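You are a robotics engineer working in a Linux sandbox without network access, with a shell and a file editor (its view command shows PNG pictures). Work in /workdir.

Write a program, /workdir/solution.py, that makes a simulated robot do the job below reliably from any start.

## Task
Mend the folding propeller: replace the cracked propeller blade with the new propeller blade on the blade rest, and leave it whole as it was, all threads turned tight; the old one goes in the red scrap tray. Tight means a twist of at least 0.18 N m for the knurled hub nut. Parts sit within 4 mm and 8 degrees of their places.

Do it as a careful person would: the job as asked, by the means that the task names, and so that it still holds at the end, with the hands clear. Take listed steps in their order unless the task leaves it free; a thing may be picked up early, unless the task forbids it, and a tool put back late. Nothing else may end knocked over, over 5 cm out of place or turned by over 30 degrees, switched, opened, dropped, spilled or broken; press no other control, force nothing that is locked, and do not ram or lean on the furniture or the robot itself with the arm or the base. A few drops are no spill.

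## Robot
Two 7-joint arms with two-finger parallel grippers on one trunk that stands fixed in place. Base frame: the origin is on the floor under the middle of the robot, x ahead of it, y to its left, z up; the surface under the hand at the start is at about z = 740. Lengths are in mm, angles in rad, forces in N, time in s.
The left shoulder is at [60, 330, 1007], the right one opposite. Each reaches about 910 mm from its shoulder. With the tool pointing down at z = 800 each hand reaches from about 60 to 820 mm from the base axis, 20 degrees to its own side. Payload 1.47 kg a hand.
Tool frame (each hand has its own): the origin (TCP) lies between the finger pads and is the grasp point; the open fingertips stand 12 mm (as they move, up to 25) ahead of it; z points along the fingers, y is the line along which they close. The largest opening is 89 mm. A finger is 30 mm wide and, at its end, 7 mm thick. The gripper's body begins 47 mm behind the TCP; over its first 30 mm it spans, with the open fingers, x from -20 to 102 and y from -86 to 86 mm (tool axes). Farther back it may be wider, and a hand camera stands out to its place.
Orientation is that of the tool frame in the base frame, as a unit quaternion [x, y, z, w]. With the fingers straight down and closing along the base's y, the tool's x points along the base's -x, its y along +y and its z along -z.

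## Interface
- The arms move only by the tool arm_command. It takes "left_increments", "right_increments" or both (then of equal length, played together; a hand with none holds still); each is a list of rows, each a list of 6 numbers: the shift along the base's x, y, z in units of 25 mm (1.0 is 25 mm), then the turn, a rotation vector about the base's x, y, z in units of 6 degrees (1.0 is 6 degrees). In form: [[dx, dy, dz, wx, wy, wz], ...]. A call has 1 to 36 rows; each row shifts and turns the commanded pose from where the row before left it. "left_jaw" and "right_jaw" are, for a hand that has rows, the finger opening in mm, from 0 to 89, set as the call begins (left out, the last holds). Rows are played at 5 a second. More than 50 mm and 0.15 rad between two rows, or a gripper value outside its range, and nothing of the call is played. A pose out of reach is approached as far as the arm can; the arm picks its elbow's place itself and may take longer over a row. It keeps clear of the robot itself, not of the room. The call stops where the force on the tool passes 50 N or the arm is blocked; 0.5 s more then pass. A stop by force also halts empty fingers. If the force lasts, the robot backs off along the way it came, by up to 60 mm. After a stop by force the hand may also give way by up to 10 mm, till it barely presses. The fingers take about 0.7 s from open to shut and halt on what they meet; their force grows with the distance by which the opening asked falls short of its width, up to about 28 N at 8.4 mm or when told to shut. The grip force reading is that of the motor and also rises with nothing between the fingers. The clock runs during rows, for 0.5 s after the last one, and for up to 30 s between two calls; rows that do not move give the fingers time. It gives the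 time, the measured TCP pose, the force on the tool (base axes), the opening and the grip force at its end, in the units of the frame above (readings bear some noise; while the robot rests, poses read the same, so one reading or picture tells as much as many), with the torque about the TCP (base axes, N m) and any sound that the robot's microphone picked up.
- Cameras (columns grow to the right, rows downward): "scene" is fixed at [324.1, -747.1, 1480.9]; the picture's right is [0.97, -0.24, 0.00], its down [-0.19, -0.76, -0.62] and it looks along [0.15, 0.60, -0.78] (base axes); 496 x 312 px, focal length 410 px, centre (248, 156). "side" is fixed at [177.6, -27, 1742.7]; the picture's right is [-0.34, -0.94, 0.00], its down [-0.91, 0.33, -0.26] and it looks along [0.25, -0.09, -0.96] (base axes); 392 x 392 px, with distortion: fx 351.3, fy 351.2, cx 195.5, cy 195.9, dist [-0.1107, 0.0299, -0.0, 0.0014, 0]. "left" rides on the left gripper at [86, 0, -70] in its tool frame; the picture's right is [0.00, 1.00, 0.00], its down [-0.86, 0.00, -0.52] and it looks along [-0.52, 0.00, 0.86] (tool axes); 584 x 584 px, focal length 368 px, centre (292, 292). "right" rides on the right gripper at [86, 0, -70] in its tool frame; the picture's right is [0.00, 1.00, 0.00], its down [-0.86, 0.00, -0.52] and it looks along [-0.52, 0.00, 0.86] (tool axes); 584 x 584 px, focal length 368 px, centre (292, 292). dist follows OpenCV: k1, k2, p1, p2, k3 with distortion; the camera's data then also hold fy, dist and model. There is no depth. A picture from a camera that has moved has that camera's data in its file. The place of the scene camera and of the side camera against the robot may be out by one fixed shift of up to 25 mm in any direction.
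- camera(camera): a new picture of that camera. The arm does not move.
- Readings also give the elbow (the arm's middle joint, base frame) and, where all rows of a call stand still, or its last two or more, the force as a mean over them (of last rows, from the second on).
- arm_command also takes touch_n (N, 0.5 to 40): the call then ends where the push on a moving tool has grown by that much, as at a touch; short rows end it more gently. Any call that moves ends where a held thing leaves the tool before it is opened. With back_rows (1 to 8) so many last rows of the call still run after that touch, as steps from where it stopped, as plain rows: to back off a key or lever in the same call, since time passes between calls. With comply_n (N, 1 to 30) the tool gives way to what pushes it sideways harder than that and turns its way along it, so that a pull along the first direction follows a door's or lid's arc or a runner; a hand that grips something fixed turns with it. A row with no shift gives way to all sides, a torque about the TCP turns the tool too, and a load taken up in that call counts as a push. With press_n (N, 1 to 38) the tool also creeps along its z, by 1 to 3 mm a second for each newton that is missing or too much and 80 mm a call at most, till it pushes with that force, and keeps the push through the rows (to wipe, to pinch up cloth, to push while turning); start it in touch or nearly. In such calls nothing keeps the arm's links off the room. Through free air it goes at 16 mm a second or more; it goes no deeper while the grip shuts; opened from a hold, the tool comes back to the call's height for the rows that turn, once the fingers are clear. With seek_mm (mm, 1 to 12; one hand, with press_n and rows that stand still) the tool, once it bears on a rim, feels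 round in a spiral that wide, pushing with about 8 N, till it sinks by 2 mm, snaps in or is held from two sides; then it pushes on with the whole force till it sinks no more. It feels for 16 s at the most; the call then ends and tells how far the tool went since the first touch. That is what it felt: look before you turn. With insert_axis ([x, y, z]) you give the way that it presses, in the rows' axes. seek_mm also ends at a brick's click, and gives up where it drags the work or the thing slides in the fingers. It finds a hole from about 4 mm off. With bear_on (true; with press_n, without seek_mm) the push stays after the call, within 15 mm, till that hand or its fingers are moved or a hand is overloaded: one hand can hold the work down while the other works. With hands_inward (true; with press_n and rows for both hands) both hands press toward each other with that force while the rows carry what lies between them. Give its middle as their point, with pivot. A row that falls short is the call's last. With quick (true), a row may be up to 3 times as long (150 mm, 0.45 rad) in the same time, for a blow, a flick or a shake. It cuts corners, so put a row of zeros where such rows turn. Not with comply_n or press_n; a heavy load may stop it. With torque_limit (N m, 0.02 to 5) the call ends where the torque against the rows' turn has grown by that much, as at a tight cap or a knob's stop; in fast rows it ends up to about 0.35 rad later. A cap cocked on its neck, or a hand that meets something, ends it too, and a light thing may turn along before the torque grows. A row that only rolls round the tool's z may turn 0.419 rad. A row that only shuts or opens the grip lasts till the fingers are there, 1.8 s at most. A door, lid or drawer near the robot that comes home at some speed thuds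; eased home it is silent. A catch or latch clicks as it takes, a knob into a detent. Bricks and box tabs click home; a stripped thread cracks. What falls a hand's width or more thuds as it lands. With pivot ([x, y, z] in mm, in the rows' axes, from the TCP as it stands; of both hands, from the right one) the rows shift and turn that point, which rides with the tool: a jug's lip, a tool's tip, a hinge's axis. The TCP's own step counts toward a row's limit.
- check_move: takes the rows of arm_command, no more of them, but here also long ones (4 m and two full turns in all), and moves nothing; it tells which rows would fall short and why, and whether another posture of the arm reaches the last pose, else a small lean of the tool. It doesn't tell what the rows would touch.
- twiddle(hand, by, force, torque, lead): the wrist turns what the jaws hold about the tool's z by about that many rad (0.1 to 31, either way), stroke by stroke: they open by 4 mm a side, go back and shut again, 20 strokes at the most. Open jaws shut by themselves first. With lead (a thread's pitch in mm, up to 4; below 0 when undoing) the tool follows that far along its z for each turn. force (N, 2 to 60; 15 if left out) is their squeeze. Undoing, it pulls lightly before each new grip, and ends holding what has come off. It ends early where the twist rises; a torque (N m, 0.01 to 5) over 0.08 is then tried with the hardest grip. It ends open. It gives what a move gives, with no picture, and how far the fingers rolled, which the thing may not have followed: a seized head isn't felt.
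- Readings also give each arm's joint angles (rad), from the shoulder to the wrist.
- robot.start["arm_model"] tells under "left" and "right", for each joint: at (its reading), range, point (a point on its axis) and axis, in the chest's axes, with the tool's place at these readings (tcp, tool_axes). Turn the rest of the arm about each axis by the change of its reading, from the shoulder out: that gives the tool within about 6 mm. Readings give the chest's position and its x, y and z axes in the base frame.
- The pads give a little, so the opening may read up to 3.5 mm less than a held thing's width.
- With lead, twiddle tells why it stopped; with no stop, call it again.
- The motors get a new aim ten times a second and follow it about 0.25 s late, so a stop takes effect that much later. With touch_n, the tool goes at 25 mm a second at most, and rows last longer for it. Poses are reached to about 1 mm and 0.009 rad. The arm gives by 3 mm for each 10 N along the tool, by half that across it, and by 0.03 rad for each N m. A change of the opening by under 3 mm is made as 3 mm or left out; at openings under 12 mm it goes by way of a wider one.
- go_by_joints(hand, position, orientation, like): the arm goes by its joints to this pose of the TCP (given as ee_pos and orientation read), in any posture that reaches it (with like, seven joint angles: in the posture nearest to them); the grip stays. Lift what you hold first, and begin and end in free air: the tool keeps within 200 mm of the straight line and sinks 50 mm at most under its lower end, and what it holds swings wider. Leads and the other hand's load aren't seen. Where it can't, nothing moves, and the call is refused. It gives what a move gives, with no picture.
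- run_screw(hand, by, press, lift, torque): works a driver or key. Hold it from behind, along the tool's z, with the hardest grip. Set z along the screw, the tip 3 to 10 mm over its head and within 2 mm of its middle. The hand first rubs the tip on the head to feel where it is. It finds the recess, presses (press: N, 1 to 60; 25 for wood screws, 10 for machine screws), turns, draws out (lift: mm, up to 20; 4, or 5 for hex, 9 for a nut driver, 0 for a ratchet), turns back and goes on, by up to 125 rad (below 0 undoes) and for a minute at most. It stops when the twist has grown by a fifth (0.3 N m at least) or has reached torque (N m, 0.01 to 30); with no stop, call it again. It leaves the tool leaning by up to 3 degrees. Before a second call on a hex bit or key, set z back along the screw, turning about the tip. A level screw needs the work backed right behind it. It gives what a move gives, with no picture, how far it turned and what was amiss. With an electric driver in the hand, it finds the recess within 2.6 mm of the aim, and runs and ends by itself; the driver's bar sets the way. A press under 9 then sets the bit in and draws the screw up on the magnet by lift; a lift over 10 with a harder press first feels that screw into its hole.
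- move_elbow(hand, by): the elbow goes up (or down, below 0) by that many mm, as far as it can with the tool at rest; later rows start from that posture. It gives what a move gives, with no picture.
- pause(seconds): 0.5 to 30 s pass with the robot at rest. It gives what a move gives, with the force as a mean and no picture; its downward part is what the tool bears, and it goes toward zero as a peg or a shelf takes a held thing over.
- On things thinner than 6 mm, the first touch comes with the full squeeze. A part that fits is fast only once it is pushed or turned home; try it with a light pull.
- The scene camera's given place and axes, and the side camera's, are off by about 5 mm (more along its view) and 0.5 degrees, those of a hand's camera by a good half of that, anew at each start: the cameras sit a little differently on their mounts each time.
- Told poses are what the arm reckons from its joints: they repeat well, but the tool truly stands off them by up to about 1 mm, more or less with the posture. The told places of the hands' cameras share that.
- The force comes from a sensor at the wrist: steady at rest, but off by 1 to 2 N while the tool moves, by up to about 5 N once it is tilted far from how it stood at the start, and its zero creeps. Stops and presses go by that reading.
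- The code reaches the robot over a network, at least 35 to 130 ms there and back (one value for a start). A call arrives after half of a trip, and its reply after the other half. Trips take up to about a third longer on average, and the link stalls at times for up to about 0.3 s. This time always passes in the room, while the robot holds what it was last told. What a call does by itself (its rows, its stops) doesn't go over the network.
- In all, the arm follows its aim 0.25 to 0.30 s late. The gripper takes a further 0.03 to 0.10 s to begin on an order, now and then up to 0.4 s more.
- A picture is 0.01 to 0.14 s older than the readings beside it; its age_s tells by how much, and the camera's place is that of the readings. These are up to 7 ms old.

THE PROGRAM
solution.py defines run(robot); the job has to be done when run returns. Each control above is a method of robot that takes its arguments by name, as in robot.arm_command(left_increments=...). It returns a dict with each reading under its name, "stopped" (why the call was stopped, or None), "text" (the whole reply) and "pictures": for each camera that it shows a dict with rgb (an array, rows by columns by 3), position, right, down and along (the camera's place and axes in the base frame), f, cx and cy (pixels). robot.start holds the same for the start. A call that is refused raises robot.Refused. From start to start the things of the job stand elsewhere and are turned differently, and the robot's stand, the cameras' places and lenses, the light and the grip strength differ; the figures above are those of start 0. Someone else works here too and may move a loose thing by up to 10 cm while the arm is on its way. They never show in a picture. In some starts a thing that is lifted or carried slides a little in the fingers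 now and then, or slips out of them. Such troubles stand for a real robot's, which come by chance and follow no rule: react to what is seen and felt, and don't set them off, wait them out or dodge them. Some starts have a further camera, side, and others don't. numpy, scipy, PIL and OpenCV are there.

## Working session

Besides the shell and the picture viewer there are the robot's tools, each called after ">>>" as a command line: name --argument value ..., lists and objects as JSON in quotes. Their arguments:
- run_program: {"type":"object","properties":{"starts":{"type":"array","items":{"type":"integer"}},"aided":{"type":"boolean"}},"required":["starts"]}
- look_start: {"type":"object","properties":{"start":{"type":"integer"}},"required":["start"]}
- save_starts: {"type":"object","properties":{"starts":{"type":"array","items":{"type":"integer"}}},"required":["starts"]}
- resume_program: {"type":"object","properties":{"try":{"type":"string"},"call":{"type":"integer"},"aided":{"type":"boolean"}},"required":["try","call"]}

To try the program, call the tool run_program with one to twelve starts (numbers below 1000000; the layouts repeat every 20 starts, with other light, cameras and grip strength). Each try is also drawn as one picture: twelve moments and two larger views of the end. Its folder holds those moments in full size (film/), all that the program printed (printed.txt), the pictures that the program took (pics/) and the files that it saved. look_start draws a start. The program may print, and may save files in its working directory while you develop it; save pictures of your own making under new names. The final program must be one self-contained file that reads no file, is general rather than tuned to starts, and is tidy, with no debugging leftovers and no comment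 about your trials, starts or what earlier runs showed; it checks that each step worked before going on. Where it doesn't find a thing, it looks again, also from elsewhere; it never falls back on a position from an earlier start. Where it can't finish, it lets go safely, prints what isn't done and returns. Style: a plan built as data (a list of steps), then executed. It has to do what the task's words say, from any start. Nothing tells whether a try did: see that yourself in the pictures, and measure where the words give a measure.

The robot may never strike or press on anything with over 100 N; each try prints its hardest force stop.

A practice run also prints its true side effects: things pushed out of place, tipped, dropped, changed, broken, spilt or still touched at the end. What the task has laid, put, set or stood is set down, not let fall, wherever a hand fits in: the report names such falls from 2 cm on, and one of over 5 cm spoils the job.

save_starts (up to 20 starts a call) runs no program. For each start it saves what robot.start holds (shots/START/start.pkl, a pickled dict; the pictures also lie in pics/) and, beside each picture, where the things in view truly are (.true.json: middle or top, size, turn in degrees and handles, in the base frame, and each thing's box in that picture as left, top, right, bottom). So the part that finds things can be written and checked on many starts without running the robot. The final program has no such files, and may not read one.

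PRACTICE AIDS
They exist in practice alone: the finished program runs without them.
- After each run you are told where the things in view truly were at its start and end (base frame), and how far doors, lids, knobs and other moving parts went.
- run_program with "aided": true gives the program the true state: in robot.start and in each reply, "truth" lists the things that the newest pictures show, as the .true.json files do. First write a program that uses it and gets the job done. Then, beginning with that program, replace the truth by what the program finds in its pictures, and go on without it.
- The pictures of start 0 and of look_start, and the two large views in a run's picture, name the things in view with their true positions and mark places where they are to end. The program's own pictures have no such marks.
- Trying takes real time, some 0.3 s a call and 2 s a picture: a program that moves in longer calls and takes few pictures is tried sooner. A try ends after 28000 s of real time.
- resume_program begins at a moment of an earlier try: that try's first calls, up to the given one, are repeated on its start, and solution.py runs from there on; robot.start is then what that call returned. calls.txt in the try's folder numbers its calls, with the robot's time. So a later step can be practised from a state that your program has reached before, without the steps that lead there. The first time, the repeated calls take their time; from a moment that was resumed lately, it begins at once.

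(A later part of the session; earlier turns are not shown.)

```bash
cd /workdir; ls; ls dev; diff dev/ctl_043.py dev/ctl.py; diff dev/vis_043.py dev/vis.py; wc -l dev/vis.py dev/ctl.py solution.py
```

```text
dev
pics
runs
shots
solution.py
start0
tools_list.py
a1.py
base.py
c1.py
c2.py
c3.py
c4.py
c5.py
c6.py
c7.py
chk.sh
crop.py
ctl.py
ctl_015.py
ctl_028.py
ctl_043.py
drophook.py
droptest.py
e1.py
e10.py
e2.py
e3.py
e4.py
e5.py
e6.py
e7.py
e8.py
e9.py
ev.py
ev2.py
hook.py
lg.sh
mk.sh
mkresume.py
mont.py
pics.py
solution_020.py
solution_028.py
solution_043.py
t0.py
t1.py
t2.py
t3.py
t4.py
t5.py
t6.py
t7.py
tumblehook.py
u0.py
u1.py
u10.py
u2.py
u3.py
u4.py
u5.py
u6.py
u7.py
u8.py
u9.py
v0.py
vis.py
vis_015.py
vis_028.py
vis_043.py
6a7
> EASY_REACH = 570.0      # parts are laid down no farther than this from the shoulder, if there is room
123c124
<     def move(self, target, step=35, turn=None, opening=None):
---
>     def move(self, target, step=35, turn=None, opening=None, **options):
125c126,127
<         options = {} if opening is None else {'right_jaw': opening}
---
>         if opening is not None:
>             options['right_jaw'] = opening
409c411
<     def check_stand(self, view):
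---
>     def check_stand(self, *views):
411c413
<         stand, score = fit(BASE, [view], self.stand, [3, 3, 0, 0, 0, 2], needed=0.4)
---
>         stand, score = fit(BASE, views, self.stand, [3, 3, 0, 0, 0, 2], needed=0.4)
525a528,538
>     def measure_fold(self, part, views):
>         """The angle from straight out at which a blade stands on its pin."""
>         seat = self.stand @ part.seat
>         fits = [fit(BLADE, [view], seat @ pose(yaw=angle), [0.5, 0.5, 0, 1, 2, 4], rounds=0)
>                 for view in views for angle in range(-102, 103, 6)]
>         X, score = max(fits, key=lambda f: f[1])
>         if score < 0.45:
>             raise Trouble(f'the {part.name} is not to be made out on its pin')
>         part.place = X
>         return offset(seat, X)[5]
> 
633a647
>         stretch = np.maximum(np.linalg.norm(spots[:, :2] - SHOULDER, axis=1) - EASY_REACH, 0)
638c652
<             merit = (5 * np.minimum(room, 40) + 8 * np.minimum(headroom, 12)
---
>             merit = (5 * np.minimum(room, 40) + 8 * np.minimum(headroom, 12) - 1.5 * stretch
675a690,711
>     def swing(self, part, angle):
>         """Turn a blade about its pin by this angle, with the fingers loosely round its middle."""
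>         arm, obstacles = self.arm, self.obstacles(part)
> 
>         def arc(hold):
>             turns = np.linspace(0, angle + np.sign(angle), int(abs(angle) / 10) + 2)
>             return [part.hand_at(part.place @ pose(yaw=turn), hold) for turn in turns]
> 
>         def merit(hold):
>             return min(100 * workable(H) + min(gap(H, hand_boxes(hold), obstacles), 8) for H in arc(hold))
> 
>         part.hold = max((hold for hold in part.holds if hold.spare), key=merit)
>         start, *rest = arc(part.hold)
>         arm.travel(raised(start, HOVER), part.opening)
>         self.close_in(part, start)
>         arm.set_opening(part.hold.width + 3)
>         try:
>             for H in rest:
>                 arm.move(H, touch_n=6)
>         finally:
>             self.let_go(part)
> 
772,773c808,809
<             if part in (self.old, self.new) and not self.on_hub(part.place):
<                 self.make_room(part.hand_at(part.place, part.holds[0]), hand_boxes(part.holds[0]))
---
>             if part.shape is BLADE:
>                 self.clear_eye(part)
781,787c817,824
<     def fold(self, part, angle):
<         """Turn a blade on its pin till it stands at this angle from straight out."""
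<         for _ in range(4):
<             self.bring(part, self.put_on, self.is_on)
<             goal = self.stand @ part.seat @ pose(yaw=angle)
<             error = wrap(yaw_of(part.place) - yaw_of(goal))
<             if abs(error) < 2:
---
>     def fold(self, angle, *blades):
>         """Turn blades on their pins till they are seen to stand at this angle from straight out."""
>         for _ in range(6):
>             views = self.look_both_ways(*self.stand[:2, 3])
>             self.check_stand(*views)
>             errors = [(angle - self.measure_fold(part, views), part) for part in blades]
>             error, part = max(errors, key=lambda e: abs(e[0]))
>             if abs(error) < 2.5:
789,798c826,827
<             self.reach_for(part)
<             self.arm.set_opening(0)
<             grip = inverse(self.arm.hand) @ part.place
<             try:
<                 self.arm.move(self.arm.aim @ pose(yaw=-error))
<             finally:
<                 part.place = self.arm.hand @ grip
<                 self.let_go(part)
<             part.missed.clear()
<         raise Trouble(f'the {part.name} does not stay as it is turned')
---
>             self.swing(part, error)
>         raise Trouble('a blade does not stay as it is turned')
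802,803c831,832
<         if self.other.place is None or gap(H, boxes, self.other.tops()) < 4:
<             self.fold(self.other, -35 * np.sign(offset(self.stand @ self.other.seat, H)[1]))
---
>         if gap(H, boxes, self.other.tops()) < 4:
>             self.fold(-35 * np.sign(offset(self.stand @ self.other.seat, H)[1]), self.other)
807a837,843
>     def clear_eye(self, part):
>         """See that the fingers can get down on both sides of a blade's eye."""
>         if not self.on_hub(part.place):
>             self.make_room(part.hand_at(part.place, part.holds[0]), hand_boxes(part.holds[0]))
>         elif self.is_on(part) and abs(offset(self.stand @ part.seat, part.place)[5]) > 25:
>             self.fold(0, part)
> 
846c882
< ATTEMPTS = 8
---
> ATTEMPTS = 12
861,862c897
<         Step('set the new blade straight', job.fold, (job.new, 0)),
<         Step('set the other blade straight', job.fold, (job.other, 0)),
---
>         Step('set both blades straight', job.fold, (0, job.new, job.other)),
864a900
>         Step('see that both blades are still straight', job.fold, (0, job.new, job.other)),
   515 dev/vis.py
   928 dev/ctl.py
  1407 solution.py
  2850 total
```

```bash
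cd /workdir; sed -n 1,480p dev/ctl.py
```

```text
# ------------------------------------------------------------------------------------ arm

SHOULDER, LEFT_SHOULDER = np.array([60.0, -330.0]), pose(60, 330)
CARRY = 915.0           # the hand's height on its way: what it holds then clears the hub
EASY_REACH = 570.0      # parts are laid down no farther than this from the shoulder, if there is room
TURNING_X = 430.0       # on this line a held blade swings clear of the robot and the table's back
WRIST_GAP = 15          # the wrist cannot point the hand's x this nearly away from the shoulder
STILL = [0.0] * 6


class Trouble(Exception):
    """Something did not go as planned; the step may be tried again."""


class FellShort(Trouble):
    """The arm does not reach as far as it was sent."""


def polar(H):
    """The distance and the bearing of a pose from the shoulder."""
    dx, dy = H[:2, 3] - SHOULDER
    return np.hypot(dx, dy), np.degrees(np.arctan2(dy, dx))


def reach_at(z):
    return 64 + np.sqrt(645 ** 2 - (z - 760) ** 2)


def workable(H):
    """Whether the hand can come down to this pose from its carrying height."""
    distance, bearing = polar(H)
    return (140 < distance < reach_at(CARRY) and abs(wrap(yaw_of(H) - bearing)) > WRIST_GAP
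            and apart(H, LEFT_SHOULDER) > 170)


def can_lean(H):
    """Whether the hand can also lean far over toward its x there, with the forearm clear of the table."""
    (distance, bearing), wrist = polar(H), H @ pose(240)
    return (workable(H) and 300 < distance < 650 and 30 < abs(wrap(yaw_of(H) - bearing)) < 130
            and wrist[0, 3] > 200 and polar(wrist)[0] < 630)


def within_reach(H):
    """The upright pose nearest to H that the hand can take."""
    distance, bearing = polar(H)
    wrist = np.clip((yaw_of(H) - bearing) % 360, WRIST_GAP, 360 - WRIST_GAP)
    return pose(*SHOULDER, H[2, 3], bearing) @ pose(np.clip(distance, 200, reach_at(H[2, 3])), yaw=wrist)


def rows_between(start, end, step, turn=None):
    """Rows that go straight from start to end while the yaw changes by turn, or the short way."""
    if turn is None:
        turn = wrap(yaw_of(end) - yaw_of(start))
    shift = end[:3, 3] - start[:3, 3]
    lean, last_lean = (offset(levelled(H), H) for H in (start, end))
    count = int(max(np.linalg.norm(shift) / step, (abs(turn) + np.linalg.norm(last_lean - lean)) / 8)) + 1
    attitudes = Rotation.from_matrix(
        [moved(pose(yaw=yaw_of(start) + share * turn), lean + share * (last_lean - lean))[:3, :3]
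         for share in np.linspace(0, 1, count + 1)])
    spins = np.degrees((attitudes[1:] * attitudes[:-1].inv()).as_rotvec())
    return np.c_[np.tile(shift / count / 25, (count, 1)), spins / 6].tolist() + [STILL]


class Arm:
    """The right arm with its fingers and its camera."""

    def __init__(self, robot):
        self.robot, self.reading = robot, dict(robot.start)
        self.aim = self.hand                         # the pose that the arm was last told
        self.held = None                             # the part in the fingers
        self.mount, self.tint = np.zeros(6), None    # the camera's error of place, and its colour cast
        self.sounds = ''

    def pose_of(self, side):
        H = pose(*self.reading[side + '_ee_pos'])
        H[:3, :3] = Rotation.from_quat(self.reading[side + '_orientation']).as_matrix() @ TOOL_TO_HAND
        return H

    @property
    def hand(self):
        return self.pose_of('right')

    @property
    def opening(self):
        return self.reading['right_width']

    @property
    def carrying_height(self):
        """The height of the hand at which all that hangs from it clears the hub."""
        return np.clip(CARRY + self.held.hang - 38, CARRY, 1000) if self.held else CARRY

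    def call(self, control, **arguments):
        """Use one of the robot's controls. Returns why it stopped early, if it did."""
        try:
            reply = getattr(self.robot, control)(**arguments)
        except self.robot.Refused as refusal:
            raise Trouble(f'{control} was refused: {refusal}') from refusal
        self.reading.update(reply)
        self.sounds += ''.join(line for line in reply['text'].splitlines() if line.startswith('heard'))
        stopped = reply.get('stopped') or ''
        if self.held and ('left the tool' in stopped or self.opening < 1):
            part, self.held, self.aim = self.held, None, self.hand
            part.place = None
            self.set_opening(part.opening)           # or the fingers might shut on the hub instead
            raise Trouble(f'the {part.name} slipped out of the fingers')
        return stopped

    def play(self, rows, side='right', **options):
        for first in range(0, len(rows), 36):
            stopped = self.call('arm_command', **{side + '_increments': rows[first:first + 36]}, **options)
            if stopped:
                return stopped
        return ''

    def swing_to(self, target, like, side='right'):
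        """Go to target by the joints, into the posture nearest to like."""
        orientation = Rotation.from_matrix(target[:3, :3] @ TOOL_TO_HAND).as_quat()
        self.call('go_by_joints', hand=side, position=target[:3, 3].tolist(),
                  orientation=orientation.tolist(), like=like)
        self.aim = self.hand

    def move(self, target, step=35, turn=None, opening=None, **options):
        """Go straight to target through free air."""
        if opening is not None:
            options['right_jaw'] = opening
        stopped = self.play(rows_between(self.aim, target, step, turn), **options)
        miss = offset(target, self.hand)
        if stopped or np.abs(miss).max() > 4:
            self.aim = self.hand
            raise Trouble(f'the hand was stopped ({stopped})') if stopped else FellShort('the hand fell short')
        self.aim = moved(target, 0.3 * miss)

    def feel(self, z, touch, step=5):
        """Go straight up or down to height z, but end at a push of touch N. Returns whether it did."""
        stopped = self.play(rows_between(self.aim, at_height(self.aim, z), step), touch_n=touch)
        if not stopped and abs(self.hand[2, 3] - z) > touch / 2 + 4:
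            self.aim = self.hand
            raise FellShort('the hand fell short')
        self.aim = at_height(self.aim, self.hand[2, 3] if stopped else z)
        return bool(stopped)

    def rise(self, z):
        if self.aim[2, 3] < z - 1:
            self.move(at_height(self.aim, z), step=15)

    def turn_to(self, target):
        """The change of yaw that takes the hand to target without passing the wrist's limit."""
        here, there = polar(self.aim)[1], polar(target)[1]
        wrist = 180 - np.degrees(self.reading['right_joint angles'][6])
        wrist += wrap(yaw_of(self.aim) - here - wrist)
        return (yaw_of(target) - there) % 360 - wrist + there - here

    def travel(self, target, opening=None):
        """Go to target: up, across, and feeling the way down."""
        z, turn = target[2, 3], self.turn_to(target)
        if apart(self.aim, target) < 10 and abs(turn) < 10:
            self.rise(z)
            height = self.aim[2, 3]
        else:
            self.rise(self.carrying_height)
            height = max(self.carrying_height, z)
        if self.held and abs(turn) > 45:
            first, second = (within_reach(pose(TURNING_X, H[1, 3], height, yaw_of(H))) for H in (self.aim, target))
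            self.move(first, turn=wrap(yaw_of(first) - yaw_of(self.aim)))
            self.move(second, turn=self.turn_to(second))
            turn = self.turn_to(target)
        self.move(at_height(target, height), turn=turn, opening=opening)
        if z < height - 1 and self.feel(z, touch=10):
            raise Trouble('something is in the way of the hand')

    def set_opening(self, opening):
        if self.play([STILL] * 3, right_jaw=opening):
            self.aim = self.hand

    def twiddle(self, **arguments):
        stopped = self.call('twiddle', hand='right', **arguments)
        self.aim = self.hand
        return stopped

    def look(self):
        self.call('camera', camera='right')
        view = View(self.reading['pictures']['right'], self.hand, self.opening, self.mount, self.tint)
        self.tint = view.tint
        return view

    def look_from(self, target, opening=89):
        self.travel(target, None if self.held else opening)
        return self.look()

    def glance_from(self, target):
        """A picture from as near to target as the hand gets."""
        try:
            return self.look_from(within_reach(target))
        except FellShort:
            return self.look()


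# ---------------------------------------------------------------------------------- parts

BAND = np.array([[x, y, 7] for x in range(44, 55, 2) for y in range(-6, 7, 3)])   # red on the cracked blade
# Points on top of the stand: its foot, the block on that, the motor, the hub's plate, the pins and the shaft.
STAND_TOPS = np.r_[plane_grid((-80, 81), (-55, 56), 12, 10).reshape(-1, 3),
                   np.r_[oval(13, 7, 1, 40, 12) + [0, 43, 0, 0, 0, 0], circle(30, 50, 24), oval(38, 22, 19, 58, 24),
                         circle(3, 78, 4, PIN_RADIUS), circle(3, 78, 4, -PIN_RADIUS), circle(3, 110, 4)][:, :3]]
TRAY_RIM = oval(115, 45, 6, 30, 200)[:, :3]
TRAY_FLOOR = 4
BODY = (-102, 20, 86, 47)            # the gripper's body as a box: x from and to, half of y, its bottom
LANE = [(-130, -40, 40, 0), (-40, 255, 45, -25)]     # the room for the hand to lean back and lean over

# A way to grip a part: how far along it, the hand's yaw on it, the TCP's height over its underside
# and its width there. A spare hold only serves to get the part out of an awkward place.
Hold = namedtuple('Hold', 'along turn depth width spare', defaults=[False])


@dataclass(eq=False)
class Part:
    """A part of the propeller: how it is handled, and where it is."""
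    name: str
    shape: Shape
    seat: np.ndarray                 # its place in the stand's frame
    height: float
    holds: list
    entry: float                     # it first meets the hub this high over its seat
    home: float                      # once it is lower than this over its seat, it has gone on
    touch: float                     # the push with which it is put on, in N
    lying: tuple                     # how far it may be rolled, pitched and yawed where it lies
    swaying: tuple                   # the same in the fingers
    cracked: bool = False

    def __post_init__(self):
        self.forms = [self]                         # the part as it should lie, and as it may have fallen
        self.place = None                           # where it was last seen lying
        self.hold = self.holds[0]
        self.grip = pose(z=-self.hold.depth)        # its pose in the hand's frame
        self.missed = []                            # the holds that have failed since one last worked

    def may_fall(self, **form):
        self.forms.append(replace(self, **form))

    @property
    def opening(self):
        return min(self.hold.width + 16, 89)

    @property
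    def is_round(self):
        return len(self.shape.yaws) == 1

    @property
    def hang(self):
        """How far under the TCP the held part, or else the fingers, reach."""
        return max(-apply(self.grip, flat(self.shape.plan, 0))[:, 2].min(), fingertips(self.hold.width))

    @property
    def sits_well(self):
        return not self.hold.spare and tilt_of(self.grip) < 8 and self.grip[2, 3] > -self.hold.depth - 12

    def matches(self, view, X):
        """Whether what lies at X has this part's colours. Bare metal may have any, as it mirrors."""
        if self.shape is BLADE:
            red = view.share('red', apply(X, BAND))
            return red > 0.15 if self.cracked else red < 0.5
        return self.shape in (NUT, FALLEN_NUT) or colour_share(self.shape, X, view) > 0.3

    def is_same_way_up(self, view, X):
        """Whether a clamp seen at X lies the way up that this form does: its plate fits either way."""
        ways, plate = (CLAMP, OVERTURNED_CLAMP), X @ pose(z=self.shape.level)
        if self.shape not in ways:
            return True
        upright, overturned = (support(way, plate @ pose(z=-way.level), view, 0.4) for way in ways)
        return (upright > overturned - 0.1) == (self.shape is CLAMP)

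    def hand_at(self, place, hold):
        """The upright pose of the hand that has this hold on the part lying at this place."""
        x, y, z = apply(place, [hold.along, 0, 6])
        return pose(x, y, max(z - 6 + hold.depth, TABLE + fingertips(hold.width)), yaw_of(place) + hold.turn)

    def hand_for(self, place):
        """The hand's pose that puts the held part there."""
        return place @ inverse(self.grip)

    def held_boxes(self):
        """The room that the hand takes with the part in it."""
        x, y, _ = apply(self.grip, flat(self.shape.plan, 0)).T
        return hand_boxes(self.hold) + [(x.min(), x.max(), np.abs(y).max(), -self.hold.depth)]

    def tops(self):
        return apply(self.place, flat(self.shape.plan, self.height))


def round_holds(depth, width):
    return [Hold(0, turn, depth, width) for turn in sorted(range(-150, 181, 30), key=abs)]


def blade(name, seat, cracked=False):
    holds = [Hold(0, turn, 26.5, 23) for turn in (0, 180)]
    holds += [Hold(along, turn, 16, 31, spare=True) for along in (80, 55, 105, 130) for turn in (0, 180)]
    return Part(name, BLADE, seat, 12, holds, entry=20, home=5, touch=6, lying=(7, 3, 4), swaying=(4, 3, 4),
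                cracked=cracked)


def hand_boxes(hold):
    """The room that the hand takes, opened for this hold, as boxes like BODY that reach upward."""
    half = hold.width / 2 + 8
    return [BODY, (-20, 20, half + 33, 22), (-15, 15, half + 13, -fingertips(hold.width))]


def gap(H, boxes, points):
    """The least distance from the points to the boxes of a hand at H; below 0 if some are inside."""
    x, y, z = apply(inverse(H), points).T
    return min(np.max([back - x, x - front, np.abs(y) - half, bottom - z], axis=0).min()
               for back, front, half, bottom in boxes)


def outline(box):
    """Points round a box, seen from above."""
    back, front, half, _ = box
    return oval((front - back) / 2, half, 1, 0, 28)[:, :3] + [(front + back) / 2, 0, 0]


def turned_like(X, yaw):
    """X or X turned half round, whichever has its yaw nearer to the given one."""
    return X if abs(wrap(yaw_of(X) - yaw)) <= 90 else X @ pose(yaw=180)


# ------------------------------------------------------------------------------------ job

LEFT_HAND_ASIDE = pose(100, 700, 1150, 60)
LEFT_SHOULDER_BACK = [1.5, 0.3, -2.95, 1.8, 0, 1.6, 2.7]
ELBOW_UP = [0, -0.3, 0, 1.9, 0, 1.4, -1.57]
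OVERVIEWS = [pose(430, -30, 1100, -90), pose(430, -336, 1100, -90), pose(430, 80, 1100, 90)]
SEARCH_SPOTS = [(430, -330), (430, -110), (400, 110), (400, -550), (610, -410), (600, -190)]
# The hand's poses in the stand's frame from which the stand and the camera's mount are measured.
STAND_VIEWS = [pose(0, 0, 260, 180), pose(0, 0, 190, 180), pose(0, 0, 170, -90),
               pose(-90, 0, 250), pose(30, 0, 250), pose(0, 0, 165)]
HOVER = 55              # the hand has a last look at a part from this high over its grip
OVER_HUB = 893.0        # the hand's height for a last look at the hub with a part in the fingers
SEEN = 0.6              # the support from which a thing counts as seen
# A blade may fall on edge, eye on the hub and tip on the table, where it shows only as a thin line.
ON_EDGE = [pose(29, y, 69, yaw, 23, 90) @ pose(z=-6) for y in (-18, -11, 11, 18) for yaw in range(-30, 31, 6)]
# Where a part is tried on its seat, one place after the other.
POKES = [pose()] * 2 + [pose(yaw=a) @ pose(r, yaw=-a) for r, count in ((1.1, 6), (2.2, 10))
                        for a in np.arange(count) * 360 / count]


class Job:
    """What is known of the work place, and the actions that the plan is made of."""

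    def __init__(self, robot):
        self.arm = Arm(robot)
        self.cap = Part('spinner cap', CAP, pose(z=78), 47, round_holds(28, 44),
                        entry=21, home=3, touch=8, lying=(1, 1, 0), swaying=(0, 0, 0))
        self.nut = Part('hub nut', NUT, pose(z=84), 15, round_holds(27, 26),
                        entry=26, home=16, touch=4, lying=(1, 1, 0), swaying=(1, 3, 0))
        self.clamp = Part('blade clamp', CLAMP, pose(z=70), 14,
                          [Hold(0, 0, 25, 44), Hold(0, 180, 25, 44),
                           Hold(0, 90, 19, 73, spare=True), Hold(0, -90, 19, 73, spare=True)],
                          entry=40, home=3, touch=6, lying=(1, 1, 5), swaying=(1, 3, 3))
        self.cap.may_fall(shape=FALLEN_CAP, lying=(0, 6, 8),
                          holds=[Hold(0, 0, 32, 44), Hold(0, 180, 32, 44, spare=True)])
        self.nut.may_fall(shape=FALLEN_NUT, lying=(0, 0, 8), height=25,
                          holds=[Hold(0, 0, 27, 26), Hold(0, 180, 27, 26)])
        self.clamp.may_fall(shape=OVERTURNED_CLAMP, lying=(3, 3, 5))
        self.old = blade('cracked blade', pose(PIN_RADIUS, 0, 58), cracked=True)
        self.new = blade('new blade', pose(PIN_RADIUS, 0, 58))
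        self.other = blade('other blade', pose(-PIN_RADIUS, 0, 58, 180))
        self.parts = [self.cap, self.nut, self.clamp, self.old, self.other, self.new]
        self.stand = self.tray = self.table = None
        self.overviews = []
        self.bad_spots = []

    # Finding things

    def look_both_ways(self, x, y):
        """Two views of a place from opposite sides."""
        vantages = [within_reach(pose(max(x, 330), y, 1040, yaw)) for yaw in (90, -90)]
        return [self.arm.glance_from(H) for H in sorted(vantages, key=lambda H: abs(self.arm.turn_to(H)))]

    def search(self, near):
        """Pairs of views: first of one place, then of all the table."""
        return (self.look_both_ways(*spot) for spot in [near[:2, 3]] + SEARCH_SPOTS)

    def locate(self, name, shape, yaw, views=()):
        """Spot the stand or the tray in one of the views, or search for it, and measure it from over it."""
        def spot(view):
            fits = [fit(shape, [view], X, [8, 8, 0, 0, 0, 4], rounds=0) for X in candidates(shape, view, TABLE)]
            fits = [(X, score) for X, score in fits if score > 0.55 and colour_share(shape, X, view) > 0.35]
            return turned_like(max(fits, key=lambda f: f[1])[0], yaw) if fits else None

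        for view in itertools.chain(views, itertools.chain.from_iterable(self.search(self.arm.aim))):
            place = spot(view)
            if place is not None:
                place = spot(self.arm.glance_from(place @ pose(-40, 0, 300)))
            if place is not None:
                return place
        raise Trouble(f'the {name} is nowhere to be seen')

    def remeasure_stand(self):
        """The stand's place, seen from beside it so that nothing in the fingers can hide it."""
        stand = self.stand
        for _ in range(3):
            x, y = stand[:2, 3]
            views = self.look_both_ways(x + np.copysign(110, 450 - x), y)
            stand, score = fit(BASE, views, stand, [4, 4, 0, 0, 0, 3], 2)
            if score > SEEN:
                return stand
            stand = self.locate('motor stand', BASE, yaw_of(self.stand), views)
        raise Trouble('the motor stand is not to be made out')

    def check_stand(self, *views):
        """Make sure that the stand is where it was, or follow it. Returns how it has moved."""
        stand, score = fit(BASE, views, self.stand, [3, 3, 0, 0, 0, 2], needed=0.4)
        if score < 0.45 or np.abs(offset(self.stand, stand)).max() > 1.5:
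            stand = self.remeasure_stand()
        if np.abs(offset(self.stand, stand)).max() <= 1.5:
            return np.eye(4)
        shift = stand @ inverse(self.stand)
        for part in self.parts:
            if part.place is not None and self.on_hub(part.place):
                part.place = shift @ part.place
        self.stand = stand
        return shift

    def could_be(self, part, X):
        """Whether the part could lie like this: only the stand props it up high, and only the hub on edge."""
        rim = apply(X, flat(part.shape.plan, 6))
        propped = np.linalg.norm(rim[:, :2] - self.stand[:2, 3], axis=1).min() < 70
        bottom, top = rim[:, 2].min() - TABLE, rim[:, 2].max() - TABLE
        low = -5 < X[2, 3] - TABLE < 7 if part.shape in (CAP, FALLEN_NUT) else bottom < 25 and top < 60
        taken = [other.place for other in self.parts if other.name != part.name and other.place is not None
                 and (other.shape is part.shape or not self.on_hub(other.place))]
        return (bottom > -12 and (propped or low) and (abs(X[2, 2]) > 0.6 or self.on_hub(X))
                and all(apart(X, place) > 16 for place in taken))

    def sightings(self, part, views):
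        """The places at which the views agree in showing the part, with their support; the best first."""
        spread = np.r_[5, 5, 6, np.sign(part.lying) * [12, 8, 5]]

        def credible(X):                     # seen edge-on, a blade looks like any straight line
            return self.could_be(part, X) and any(
                part.matches(view, X) and (view.faces(X) or self.on_hub(X)) for view in views)

        def fitted(guess, rounds):           # what one view alone shows has to be plainer
            rim = apply(guess, flat(part.shape.plan, 6))
            witnesses = [view for view in views if view.shows(rim).mean() > 0.3] or views
            X, score = fit(part.shape, witnesses, guess, spread, rounds)
            return X, score - 0.15 * (len(views) - len(witnesses))

        def best(guesses, rounds, count):
            fits = sorted((fitted(X, rounds) for X in guesses), key=lambda f: -f[1])
            return [(X, score) for X, score in fits if credible(X)][:count]

        guesses = [X for view in views for X in tumbles(part.shape, view) if self.could_be(part, X)]
        guesses += [self.stand @ X for X in ON_EDGE if part.shape is BLADE]
        rough = best(guesses, rounds=0, count=4)
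        return [(X, score) for X, score in best([X for X, _ in rough], rounds=2, count=2) if score > 0.55]

    def plan_grip(self, part, place):
        """Choose the hold on the part at this place for which the hand has room. Returns the hand's pose."""
        obstacles = self.obstacles(part)

        def merit(hold):
            H = part.hand_at(place, hold)
            room = 0 if self.on_axis(part, place) else (
                min(gap(H, hand_boxes(hold), obstacles), 8)
                + 0.3 * min(self.table.clearance(apply(H, outline(BODY))).min(), 10))
            suits_seat = part.is_round or workable(part.hand_at(self.stand @ part.seat, hold))
            misses = sum(other.along == hold.along and (other.turn - hold.turn) % 180 == 0 for other in part.missed)
            return (room + 5 * suits_seat + 100 * workable(H) - 0.02 * abs(hold.turn) - 12 * hold.spare
                    - 3 * misses - 2 * part.missed.count(hold))

        part.hold = max(part.holds, key=merit)
        return part.hand_at(place, part.hold)

    def look_closely(self, part, lead):
        """Look for the part from just over the lead. Returns whether it is there."""
        for _ in range(3):
            vantage = raised(self.plan_grip(part, lead), HOVER)
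            try:
```

```bash
cd /workdir; sed -n 480,930p dev/ctl.py
```

```text
            try:
                view = self.arm.look_from(vantage, part.opening)
            except Trouble:
                part.missed.append(part.hold)
                raise
            if self.on_hub(lead):
                lead = self.check_stand(view) @ lead
            spread = [4, 4, 3]
            if self.on_axis(part, lead):
                lead, spread = pose(*(self.stand @ part.seat)[:2, 3], lead[2, 3], yaw_of(lead)), [0.2, 0.2, 3]
            lead, score = fit(part.shape, [view], lead, np.r_[spread, part.lying], 2, needed=0.4)
            if not (score > SEEN and part.matches(view, lead) and part.is_same_way_up(view, lead)
                    and self.could_be(part, lead)):
                return False
            part.place = lead
            if np.abs(offset(view.hand, raised(self.plan_grip(part, lead), HOVER))).max() < 8:
                return True
        return False

    def find(self, part):
        """Measure the part's place, searching for it if need be. Returns the form in which it lies."""
        def leads(views):
            found = [(score, form, X) for form in part.forms for X, score in self.sightings(form, views)]
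            return [lead[1:] for lead in sorted(found, key=lambda lead: -lead[0])]

        known = [(form, form.place) for form in part.forms if form.place is not None]
        last = known[0][1] if known else self.arm.aim @ part.grip
        sighted = itertools.chain.from_iterable(map(leads, self.search(last)))
        for form, lead in itertools.chain(sighted, known) if part.missed else itertools.chain(known, sighted):
            if self.look_closely(form, lead if form.shape.yaws is FULL_TURN else turned_like(lead, yaw_of(last))):
                for other in set(part.forms) - {form}:
                    other.place = None
                return form
        raise Trouble(f'the {part.name} is nowhere to be seen')

    def measure_grip(self, part, view):
        """See how the part sits in the fingers. It may have slid, and a blade may have sagged."""
        fits = []
        for sag in (0, 12, 24, 36, 48) if part.shape is BLADE else (0,):
            guess = view.hand @ part.grip @ pose(pitch=sag)
            fits.append(fit(part.shape, [view], guess, np.r_[3, 1, 3, part.swaying], 3, 0.45))
            if fits[-1][1] > 0.7:
                break
        X, score = max(fits, key=lambda f: f[1])
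        if score < 0.5:
            raise Trouble(f'the {part.name} is not to be made out in the fingers')
        part.grip = inverse(view.hand) @ X

    def measure_fold(self, part, views):
        """The angle from straight out at which a blade stands on its pin."""
        seat = self.stand @ part.seat
        fits = [fit(BLADE, [view], seat @ pose(yaw=angle), [0.5, 0.5, 0, 1, 2, 4], rounds=0)
                for view in views for angle in range(-102, 103, 6)]
        X, score = max(fits, key=lambda f: f[1])
        if score < 0.45:
            raise Trouble(f'the {part.name} is not to be made out on its pin')
        part.place = X
        return offset(seat, X)[5]

    def obstacles(self, but):
        """Points on top of all things whose places are known, but for one part."""
        tops = [part.tops() for part in self.parts if part is not but and part.place is not None]
        return np.concatenate(tops + [apply(self.stand, STAND_TOPS), apply(self.tray, TRAY_RIM)])

    # Where a part has got to

    def on_hub(self, place):
        return apart(place, self.stand) < 50 and place[2, 3] > TABLE + 50

    def on_axis(self, part, place):
        """Whether a part at this place sits upright on its own shaft or pin."""
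        return self.on_hub(place) and apart(place, self.stand @ part.seat) < 3 and tilt_of(place) < 12

    def is_on(self, part):
        low = part.place[2, 3] < TABLE + part.seat[2, 3] + part.home
        snapped = self.arm.sounds.rfind('snap') > self.arm.sounds.rfind('pop')
        return self.on_axis(part, part.place) and low and (snapped or part is not self.cap)

    def is_off(self, part):
        return part.place[2, 3] < TABLE + 4 and tilt_of(part.place) < 8

    def is_in_tray(self, part):
        x, y, z = apply(inverse(self.tray) @ part.place, flat(part.shape.plan, 0)).T
        return np.abs(x).max() < 118 and np.abs(y).max() < 48 and z.mean() < 20

    # Handling parts

    def reach_for(self, part):
        """Bring the open fingers down round the part."""
        grip = self.plan_grip(part, part.place)
        part.missed.append(part.hold)
        self.arm.travel(raised(grip, HOVER), part.opening)
        self.close_in(part, grip)

    def close_in(self, part, grip):
        if self.arm.feel(grip[2, 3], touch=8):
            if self.arm.aim[2, 3] > grip[2, 3] + 9:
                raise Trouble(f'the fingers met something over the {part.name}')
            self.arm.move(raised(self.arm.aim, 1.5))

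    def check_hold(self, part, any_width=False):
        """Make sure that the shut fingers have the part between them."""
        if not (1 if any_width else part.hold.width - 9) < self.arm.opening < part.hold.width + 5:
            self.let_go(part)
            raise Trouble(f'the fingers did not close on the {part.name}')
        self.arm.held = part

    def let_go(self, part):
        self.arm.held = None
        self.arm.set_opening(part.opening)

    def take(self, part):
        """Grip the part, lift it, and see how it sits in the fingers."""
        arm = self.arm
        self.reach_for(part)
        relative = inverse(arm.hand) @ part.place
        yaw, pitch, roll = Rotation.from_matrix(relative[:3, :3]).as_euler('ZYX', degrees=True)
        on_edge = abs(roll) > 45
        part.grip = pose(relative[0, 3], 0, relative[2, 3], *((0, 0) if part.is_round else (yaw, pitch)), 90 * on_edge)
        if part is self.nut and self.is_on(part):
            self.unscrew()
        else:
            arm.set_opening(0)
        self.check_hold(part, any_width=part.hold.spare or on_edge)
        if arm.feel(arm.aim[2, 3] + part.entry + 4, touch=30 if part is self.cap else 15, step=3):
            self.let_go(part)
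            raise Trouble(f'the {part.name} is stuck')
        part.missed.clear()
        arm.rise(arm.carrying_height)
        if part in self.parts and not (part.hold.spare or on_edge):
            self.measure_grip(part, arm.look())

    def unscrew(self):
        """Get the nut off its thread and into the fingers. High up, it may be lying loose already."""
        arm, nut = self.arm, self.nut
        if nut.place[2, 3] > TABLE + nut.seat[2, 3] + 4:
            arm.set_opening(0)
            if not arm.feel(arm.aim[2, 3] + 6, touch=5, step=2):
                return
        self.spin_nut(lambda stopped: arm.opening < nut.hold.width + 4, by=-25, lead=-1.0, force=20, torque=0.6)

    def spin_nut(self, finished, **how):
        """Turn the nut with the fingers, kept upright on the shaft, until finished says so."""
        arm, lowest = self.arm, self.stand @ raised(self.nut.seat, self.nut.hold.depth)
        for _ in range(6):
            if finished(arm.twiddle(**how)):
                return
            self.let_go(self.nut)
            arm.move(pose(*lowest[:2, 3], max(arm.aim[2, 3], lowest[2, 3]), yaw_of(arm.aim)))
        raise Trouble('the hub nut turns without getting anywhere')

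    def lay(self, part, H, floor):
        """Lower the held part under the hand's pose H till it rests on the floor, and let go of it."""
        arm = self.arm
        arm.travel(at_height(H, floor + part.hang + 20))
        arm.feel(floor + fingertips(part.hold.width) - 8, touch=3, step=2)
        if arm.hand[2, 3] > floor + part.hang + 11:
            part.grip = raised(part.grip, -4)
            raise Trouble(f'something lies where the {part.name} was to go, or it hangs lower than it seems')
        part.place = at_height(levelled(arm.hand @ part.grip), floor)
        self.let_go(part)

    def set_aside(self, part, leaning=False):
        """Lay the held part on bare table, near by and with room for the hand, also to lean if asked."""
        spots, boxes = self.table.grid[::3, ::3].reshape(-1, 3), part.held_boxes() + LANE * leaning
        low, high = np.concatenate([outline(box) for box in boxes if box[3] < 0]), outline(BODY)
        options, margin = [], 12 if leaning else 24
        stretch = np.maximum(np.linalg.norm(spots[:, :2] - SHOULDER, axis=1) - EASY_REACH, 0)
        for turn in range(-180, 180, 15 if leaning else 30):
            H = pose(yaw=yaw_of(self.stand) + turn)
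            swing = abs(self.arm.turn_to(pose(*self.arm.aim[:3, 3]) @ H))
            room, headroom = (self.table.clearance(spots[:, None] + apply(H, p)).min(1) for p in (low, high))
            merit = (5 * np.minimum(room, 40) + 8 * np.minimum(headroom, 12) - 1.5 * stretch
                     - 0.2 * np.linalg.norm(spots[:, :2] - self.arm.aim[:2, 3], axis=1) - 0.1 * swing)
            options += [(merit[k], *spots[k], yaw_of(H)) for k in np.flatnonzero(room > margin / 2)]
        obstacles = np.vstack([self.obstacles(part)] + self.bad_spots)
        for _, *spot in sorted(options, reverse=True):
            H = raised(pose(*spot), fingertips(part.hold.width))
            if (can_lean if leaning else workable)(H) and gap(H, boxes, obstacles) > margin:
                self.bad_spots.append([*spot[:2], TABLE + 30])      # in case this one is taken after all
                self.lay(part, H, TABLE)
                return self.bad_spots.clear()
        raise Trouble(f'there is no room on the table for the {part.name}')

    def turn_over(self, part, angles):
        """Lay the held part down; then, for each angle, grip it leaning back and set it down leaning over."""
        arm = self.arm
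        self.set_aside(part, leaning=True)
        yaw = yaw_of(arm.aim)
        self.recover()
        if not self.look_closely(part, part.place):
            raise Trouble(f'the {part.name} does not stay where it is put')
        if part.shape is FALLEN_CAP and part.place[2, 0] > 0:       # its mouth is too far up for one turn
            angles = [25] + angles
        spot, part.place = pose(*part.place[:2, 3], TABLE, yaw), None
        middle = raised(spot, part.height / 2)
        back = spot @ pose(-8.5, 0, 1.5, pitch=-34) @ pose(15, 0, fingertips(part.hold.width))
        arm.travel(raised(levelled(back), HOVER))
        for angle in angles:
            arm.move(raised(back, HOVER))
            self.close_in(part, back)
            arm.set_opening(0)
            self.check_hold(part)
            arm.rise(back[2, 3] + HOVER)
            arm.move(at_height(middle @ pose(pitch=angle) @ inverse(middle) @ back, TABLE + 70))
            arm.feel(TABLE + 10, touch=4, step=2)
            self.let_go(part)
            arm.rise(TABLE + 90)
        arm.move(raised(spot, 100))

    def swing(self, part, angle):
        """Turn a blade about its pin by this angle, with the fingers loosely round its middle."""
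        arm, obstacles = self.arm, self.obstacles(part)

        def arc(hold):
            turns = np.linspace(0, angle + np.sign(angle), int(abs(angle) / 10) + 2)
            return [part.hand_at(part.place @ pose(yaw=turn), hold) for turn in turns]

        def merit(hold):
            return min(100 * workable(H) + min(gap(H, hand_boxes(hold), obstacles), 8) for H in arc(hold))

        part.hold = max((hold for hold in part.holds if hold.spare), key=merit)
        start, *rest = arc(part.hold)
        arm.travel(raised(start, HOVER), part.opening)
        self.close_in(part, start)
        arm.set_opening(part.hold.width + 3)
        try:
            for H in rest:
                arm.move(H, touch_n=6)
        finally:
            self.let_go(part)

    def tray_spot(self, part):
        """The hand's pose in the tray at which it and the held blade have most room."""
        places = [self.tray @ pose(0, y, TRAY_FLOOR, way + yaw) @ pose(x) for way in (0, 180)
                  for yaw in (-8, -4, 0, 4, 8) for x in (-88, -78, -68) for y in range(-16, 17, 4)]
        rim, obstacles, boxes = apply(self.tray, TRAY_RIM), self.obstacles(part), part.held_boxes()

        def merit(H):
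            return (3 * min(gap(H, boxes, rim), 4) + min(gap(H, boxes, obstacles), 12)
                    - 0.02 * abs(self.arm.turn_to(H)) + 100 * workable(H))

        return max((place @ inverse(levelled(part.grip)) for place in places), key=merit)

    def scrap(self, part):
        """Lay the held blade in the tray."""
        view = self.arm.look_from(at_height(self.tray_spot(part), CARRY))
        tray, score = fit(TRAY, [view], self.tray, [2, 2, 0, 0, 0, 1], rounds=0, needed=0.3)
        self.tray = tray if score > SEEN else self.locate('scrap tray', TRAY, yaw_of(tray))
        self.measure_grip(part, view)
        self.lay(part, self.tray_spot(part), TABLE + TRAY_FLOOR)

    def seat_for(self, part):
        """The held part's seat, turned so that the hand can get there."""
        if not part.sits_well:
            raise Trouble(f'the {part.name} has slid in the fingers')
        for turn in (0,) if part.shape is BLADE else (0, 180):
            seat = self.stand @ part.seat @ pose(yaw=turn)
            if workable(part.hand_for(seat)):
                return seat
        raise Trouble(f'the {part.name} cannot be put on the way it is held')

    def put_on(self, part):
        """Lower the held part gently on to its seat, trying all round it until it goes on."""
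        arm = self.arm
        for poke in POKES:
            view = arm.look_from(at_height(part.hand_for(self.seat_for(part)), OVER_HUB))
            self.measure_grip(part, view)
            self.check_stand(view)
            target = part.hand_for(self.seat_for(part) @ poke)
            z = target[2, 3]
            arm.travel(at_height(target, OVER_HUB))
            if not arm.feel(z + part.entry + 4, touch=8):
                arm.feel(z - 4, part.touch, step=1.5)
            if arm.hand[2, 3] < z + part.home:
                part.place = self.stand @ part.seat
                for push in (18, 30) if part is self.cap else ():
                    if not self.is_on(part):
                        arm.feel(z - 10, push, step=1)
                return self.let_go(part)
        raise Trouble(f'the {part.name} does not go on')

    # The steps

    def get_ready(self):
        left = self.arm.pose_of('left')
        if self.arm.play(rows_between(left, LEFT_HAND_ASIDE, 35), side='left'):
            raise Trouble('the left arm did not get out of the way')
        self.arm.swing_to(LEFT_HAND_ASIDE, LEFT_SHOULDER_BACK, side='left')
        self.arm.swing_to(OVERVIEWS[1], ELBOW_UP)

    def measure_stand(self):
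        """Find the stand, then measure its place together with the camera's, and see which blade is cracked."""
        arm = self.arm
        arm.mount = np.zeros(6)
        self.overviews = [arm.glance_from(vantage) for vantage in OVERVIEWS]
        guess = self.locate('motor stand', WHOLE_STAND, -90, self.overviews)
        views = [arm.glance_from(guess @ vantage) for vantage in STAND_VIEWS]
        far = [view for view in views if view.hand[2, 3] > 960]
        delta = np.zeros(12)
        for some, reach in ((far, 16), (views, 10), (views + self.overviews, 4)):
            delta = adjust(WHOLE_STAND, some, guess, [5, 5, 0, 0, 0, 3, 3, 3, 3, 0.25, 0.25, 0.25], delta, reach)
        stand, arm.mount = moved(guess, delta[:6]), delta[6:]
        views, self.overviews = ([view.remounted(arm.mount) for view in some] for some in (views, self.overviews))
        if np.mean([support(WHOLE_STAND, stand, view) for view in views]) < 0.55:
            raise Trouble('the views of the stand do not agree')
        sides = [stand, stand @ pose(yaw=180)]
        red = [np.mean([view.share('red', apply(X @ self.old.seat, BAND)) for view in views]) for X in sides]
        if abs(red[0] - red[1]) < 0.2:
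            raise Trouble('it is not clear which blade is cracked')
        self.stand = sides[np.argmax(red)]
        for part in self.parts:
            part.place = None if part is self.new else self.stand @ part.seat

    def survey(self):
        """Map the bare table, and find the tray and the new blade."""
        self.table = TableMap(self.overviews)
        self.tray = self.locate('scrap tray', TRAY, -90, self.overviews[::-1])
        leads = [lead for view in self.overviews for lead in self.sightings(self.new, [view])]
        self.new.place, _ = max(leads, key=lambda lead: lead[1], default=(None, 0))
        self.find(self.new)

    def bring(self, part, deliver, arrived):
        """Take the part from wherever it is and deliver it, until it is seen to have arrived."""
        for _ in range(6):
            form = self.find(part)
            if form is part and arrived(part):
                return
            if part.shape is BLADE:
                self.clear_eye(part)
            self.take(form)
            if form is not part and not form.hold.spare:
                self.turn_over(form, [110])
            else:
                (deliver if form.sits_well else self.set_aside)(form)
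        raise Trouble(f'the {part.name} does not stay where it is put')

    def fold(self, angle, *blades):
        """Turn blades on their pins till they are seen to stand at this angle from straight out."""
        for _ in range(6):
            views = self.look_both_ways(*self.stand[:2, 3])
            self.check_stand(*views)
            errors = [(angle - self.measure_fold(part, views), part) for part in blades]
            error, part = max(errors, key=lambda e: abs(e[0]))
            if abs(error) < 2.5:
                return
            self.swing(part, error)
        raise Trouble('a blade does not stay as it is turned')

    def make_room(self, H, boxes):
        """Fold the other blade aside if it hangs where the hand has to go down."""
        if gap(H, boxes, self.other.tops()) < 4:
            self.fold(-35 * np.sign(offset(self.stand @ self.other.seat, H)[1]), self.other)

    def clear_tray(self):
        self.make_room(self.tray_spot(self.old), self.old.held_boxes())

    def clear_eye(self, part):
        """See that the fingers can get down on both sides of a blade's eye."""
        if not self.on_hub(part.place):
            self.make_room(part.hand_at(part.place, part.holds[0]), hand_boxes(part.holds[0]))
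        elif self.is_on(part) and abs(offset(self.stand @ part.seat, part.place)[5]) > 25:
            self.fold(0, part)

    def start_thread(self, nut):
        """Put the nut on the end of its thread. If it slips past that, it is upside down."""
        for _ in range(3):
            self.bring(nut, self.put_on, self.is_on)
            if nut.place[2, 3] > TABLE + nut.seat[2, 3] + 3:
                return
            self.take(nut)
            self.turn_over(nut, [90, 75])
        raise Trouble('the hub nut does not catch on its thread')

    def tighten(self, nut):
        self.bring(nut, self.put_on, self.is_on)
        self.reach_for(nut)
        self.spin_nut(lambda stopped: 'rose to the torque' in stopped, by=25, lead=1.0, force=15, torque=0.3)
        self.let_go(nut)
        nut.place, nut.missed = self.stand @ nut.seat, []
        self.find(nut)
        if np.abs(offset(self.stand @ nut.seat, nut.place)[:3]).max() > 2.5:
            raise Trouble('the hub nut is tight, but not down on the clamp')

    def recover(self):
        """Empty the hand, and bring the elbow up again if it has wandered off and cramps the arm."""
        if self.arm.held:
            self.set_aside(self.arm.held)
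        if abs(self.arm.reading['right_joint angles'][2]) > 0.7:
            self.withdraw()
            self.arm.swing_to(OVERVIEWS[1], ELBOW_UP)

    def withdraw(self):
        if self.arm.held:
            self.set_aside(self.arm.held)
        self.arm.rise(CARRY)
        self.arm.move(within_reach(at_height(self.arm.aim, max(self.arm.aim[2, 3], 1000))), opening=89)


# ----------------------------------------------------------------------------------- plan

Step = namedtuple('Step', 'words action arguments', defaults=[()])
ATTEMPTS = 12


def make_plan(job):
    aside, scrapped, on_hub = (job.set_aside, job.is_off), (job.scrap, job.is_in_tray), (job.put_on, job.is_on)
    return [
        Step('get the arms ready', job.get_ready),
        Step('find the propeller', job.measure_stand),
        Step('look the table over', job.survey),
        Step('pull off the spinner cap', job.bring, (job.cap, *aside)),
        Step('undo the hub nut', job.bring, (job.nut, *aside)),
        Step('lift off the blade clamp', job.bring, (job.clamp, *aside)),
        Step('make room over the scrap tray', job.clear_tray),
        Step('put the cracked blade in the scrap tray', job.bring, (job.old, *scrapped)),
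        Step('put the new blade on its pin', job.bring, (job.new, *on_hub)),
        Step('set both blades straight', job.fold, (0, job.new, job.other)),
        Step('put the blade clamp back', job.bring, (job.clamp, *on_hub)),
        Step('put the hub nut back', job.start_thread, (job.nut,)),
        Step('see that both blades are still straight', job.fold, (0, job.new, job.other)),
        Step('tighten the hub nut', job.tighten, (job.nut,)),
        Step('snap the spinner cap back on', job.bring, (job.cap, *on_hub)),
        Step('take the hand clear', job.withdraw),
    ]


def carry_out(job, step):
    """Try a step, each time with an empty hand, until it works. Returns whether it did."""
    for attempt in range(ATTEMPTS):
        try:
            if attempt:
                job.recover()
            step.action(*step.arguments)
            return True
        except Trouble as trouble:
            print(f'While trying to {step.words}: {trouble}.')
    return False


def run(robot):
    job = Job(robot)
    plan = make_plan(job)
    for number, step in enumerate(plan):
        if not carry_out(job, step):
            carry_out(job, plan[-1])
            print('Not done: ' + '; '.join(left.words for left in plan[number:-1] or [step]) + '.')
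            return
    print('The propeller is mended, and the cracked blade is in the scrap tray.')
```

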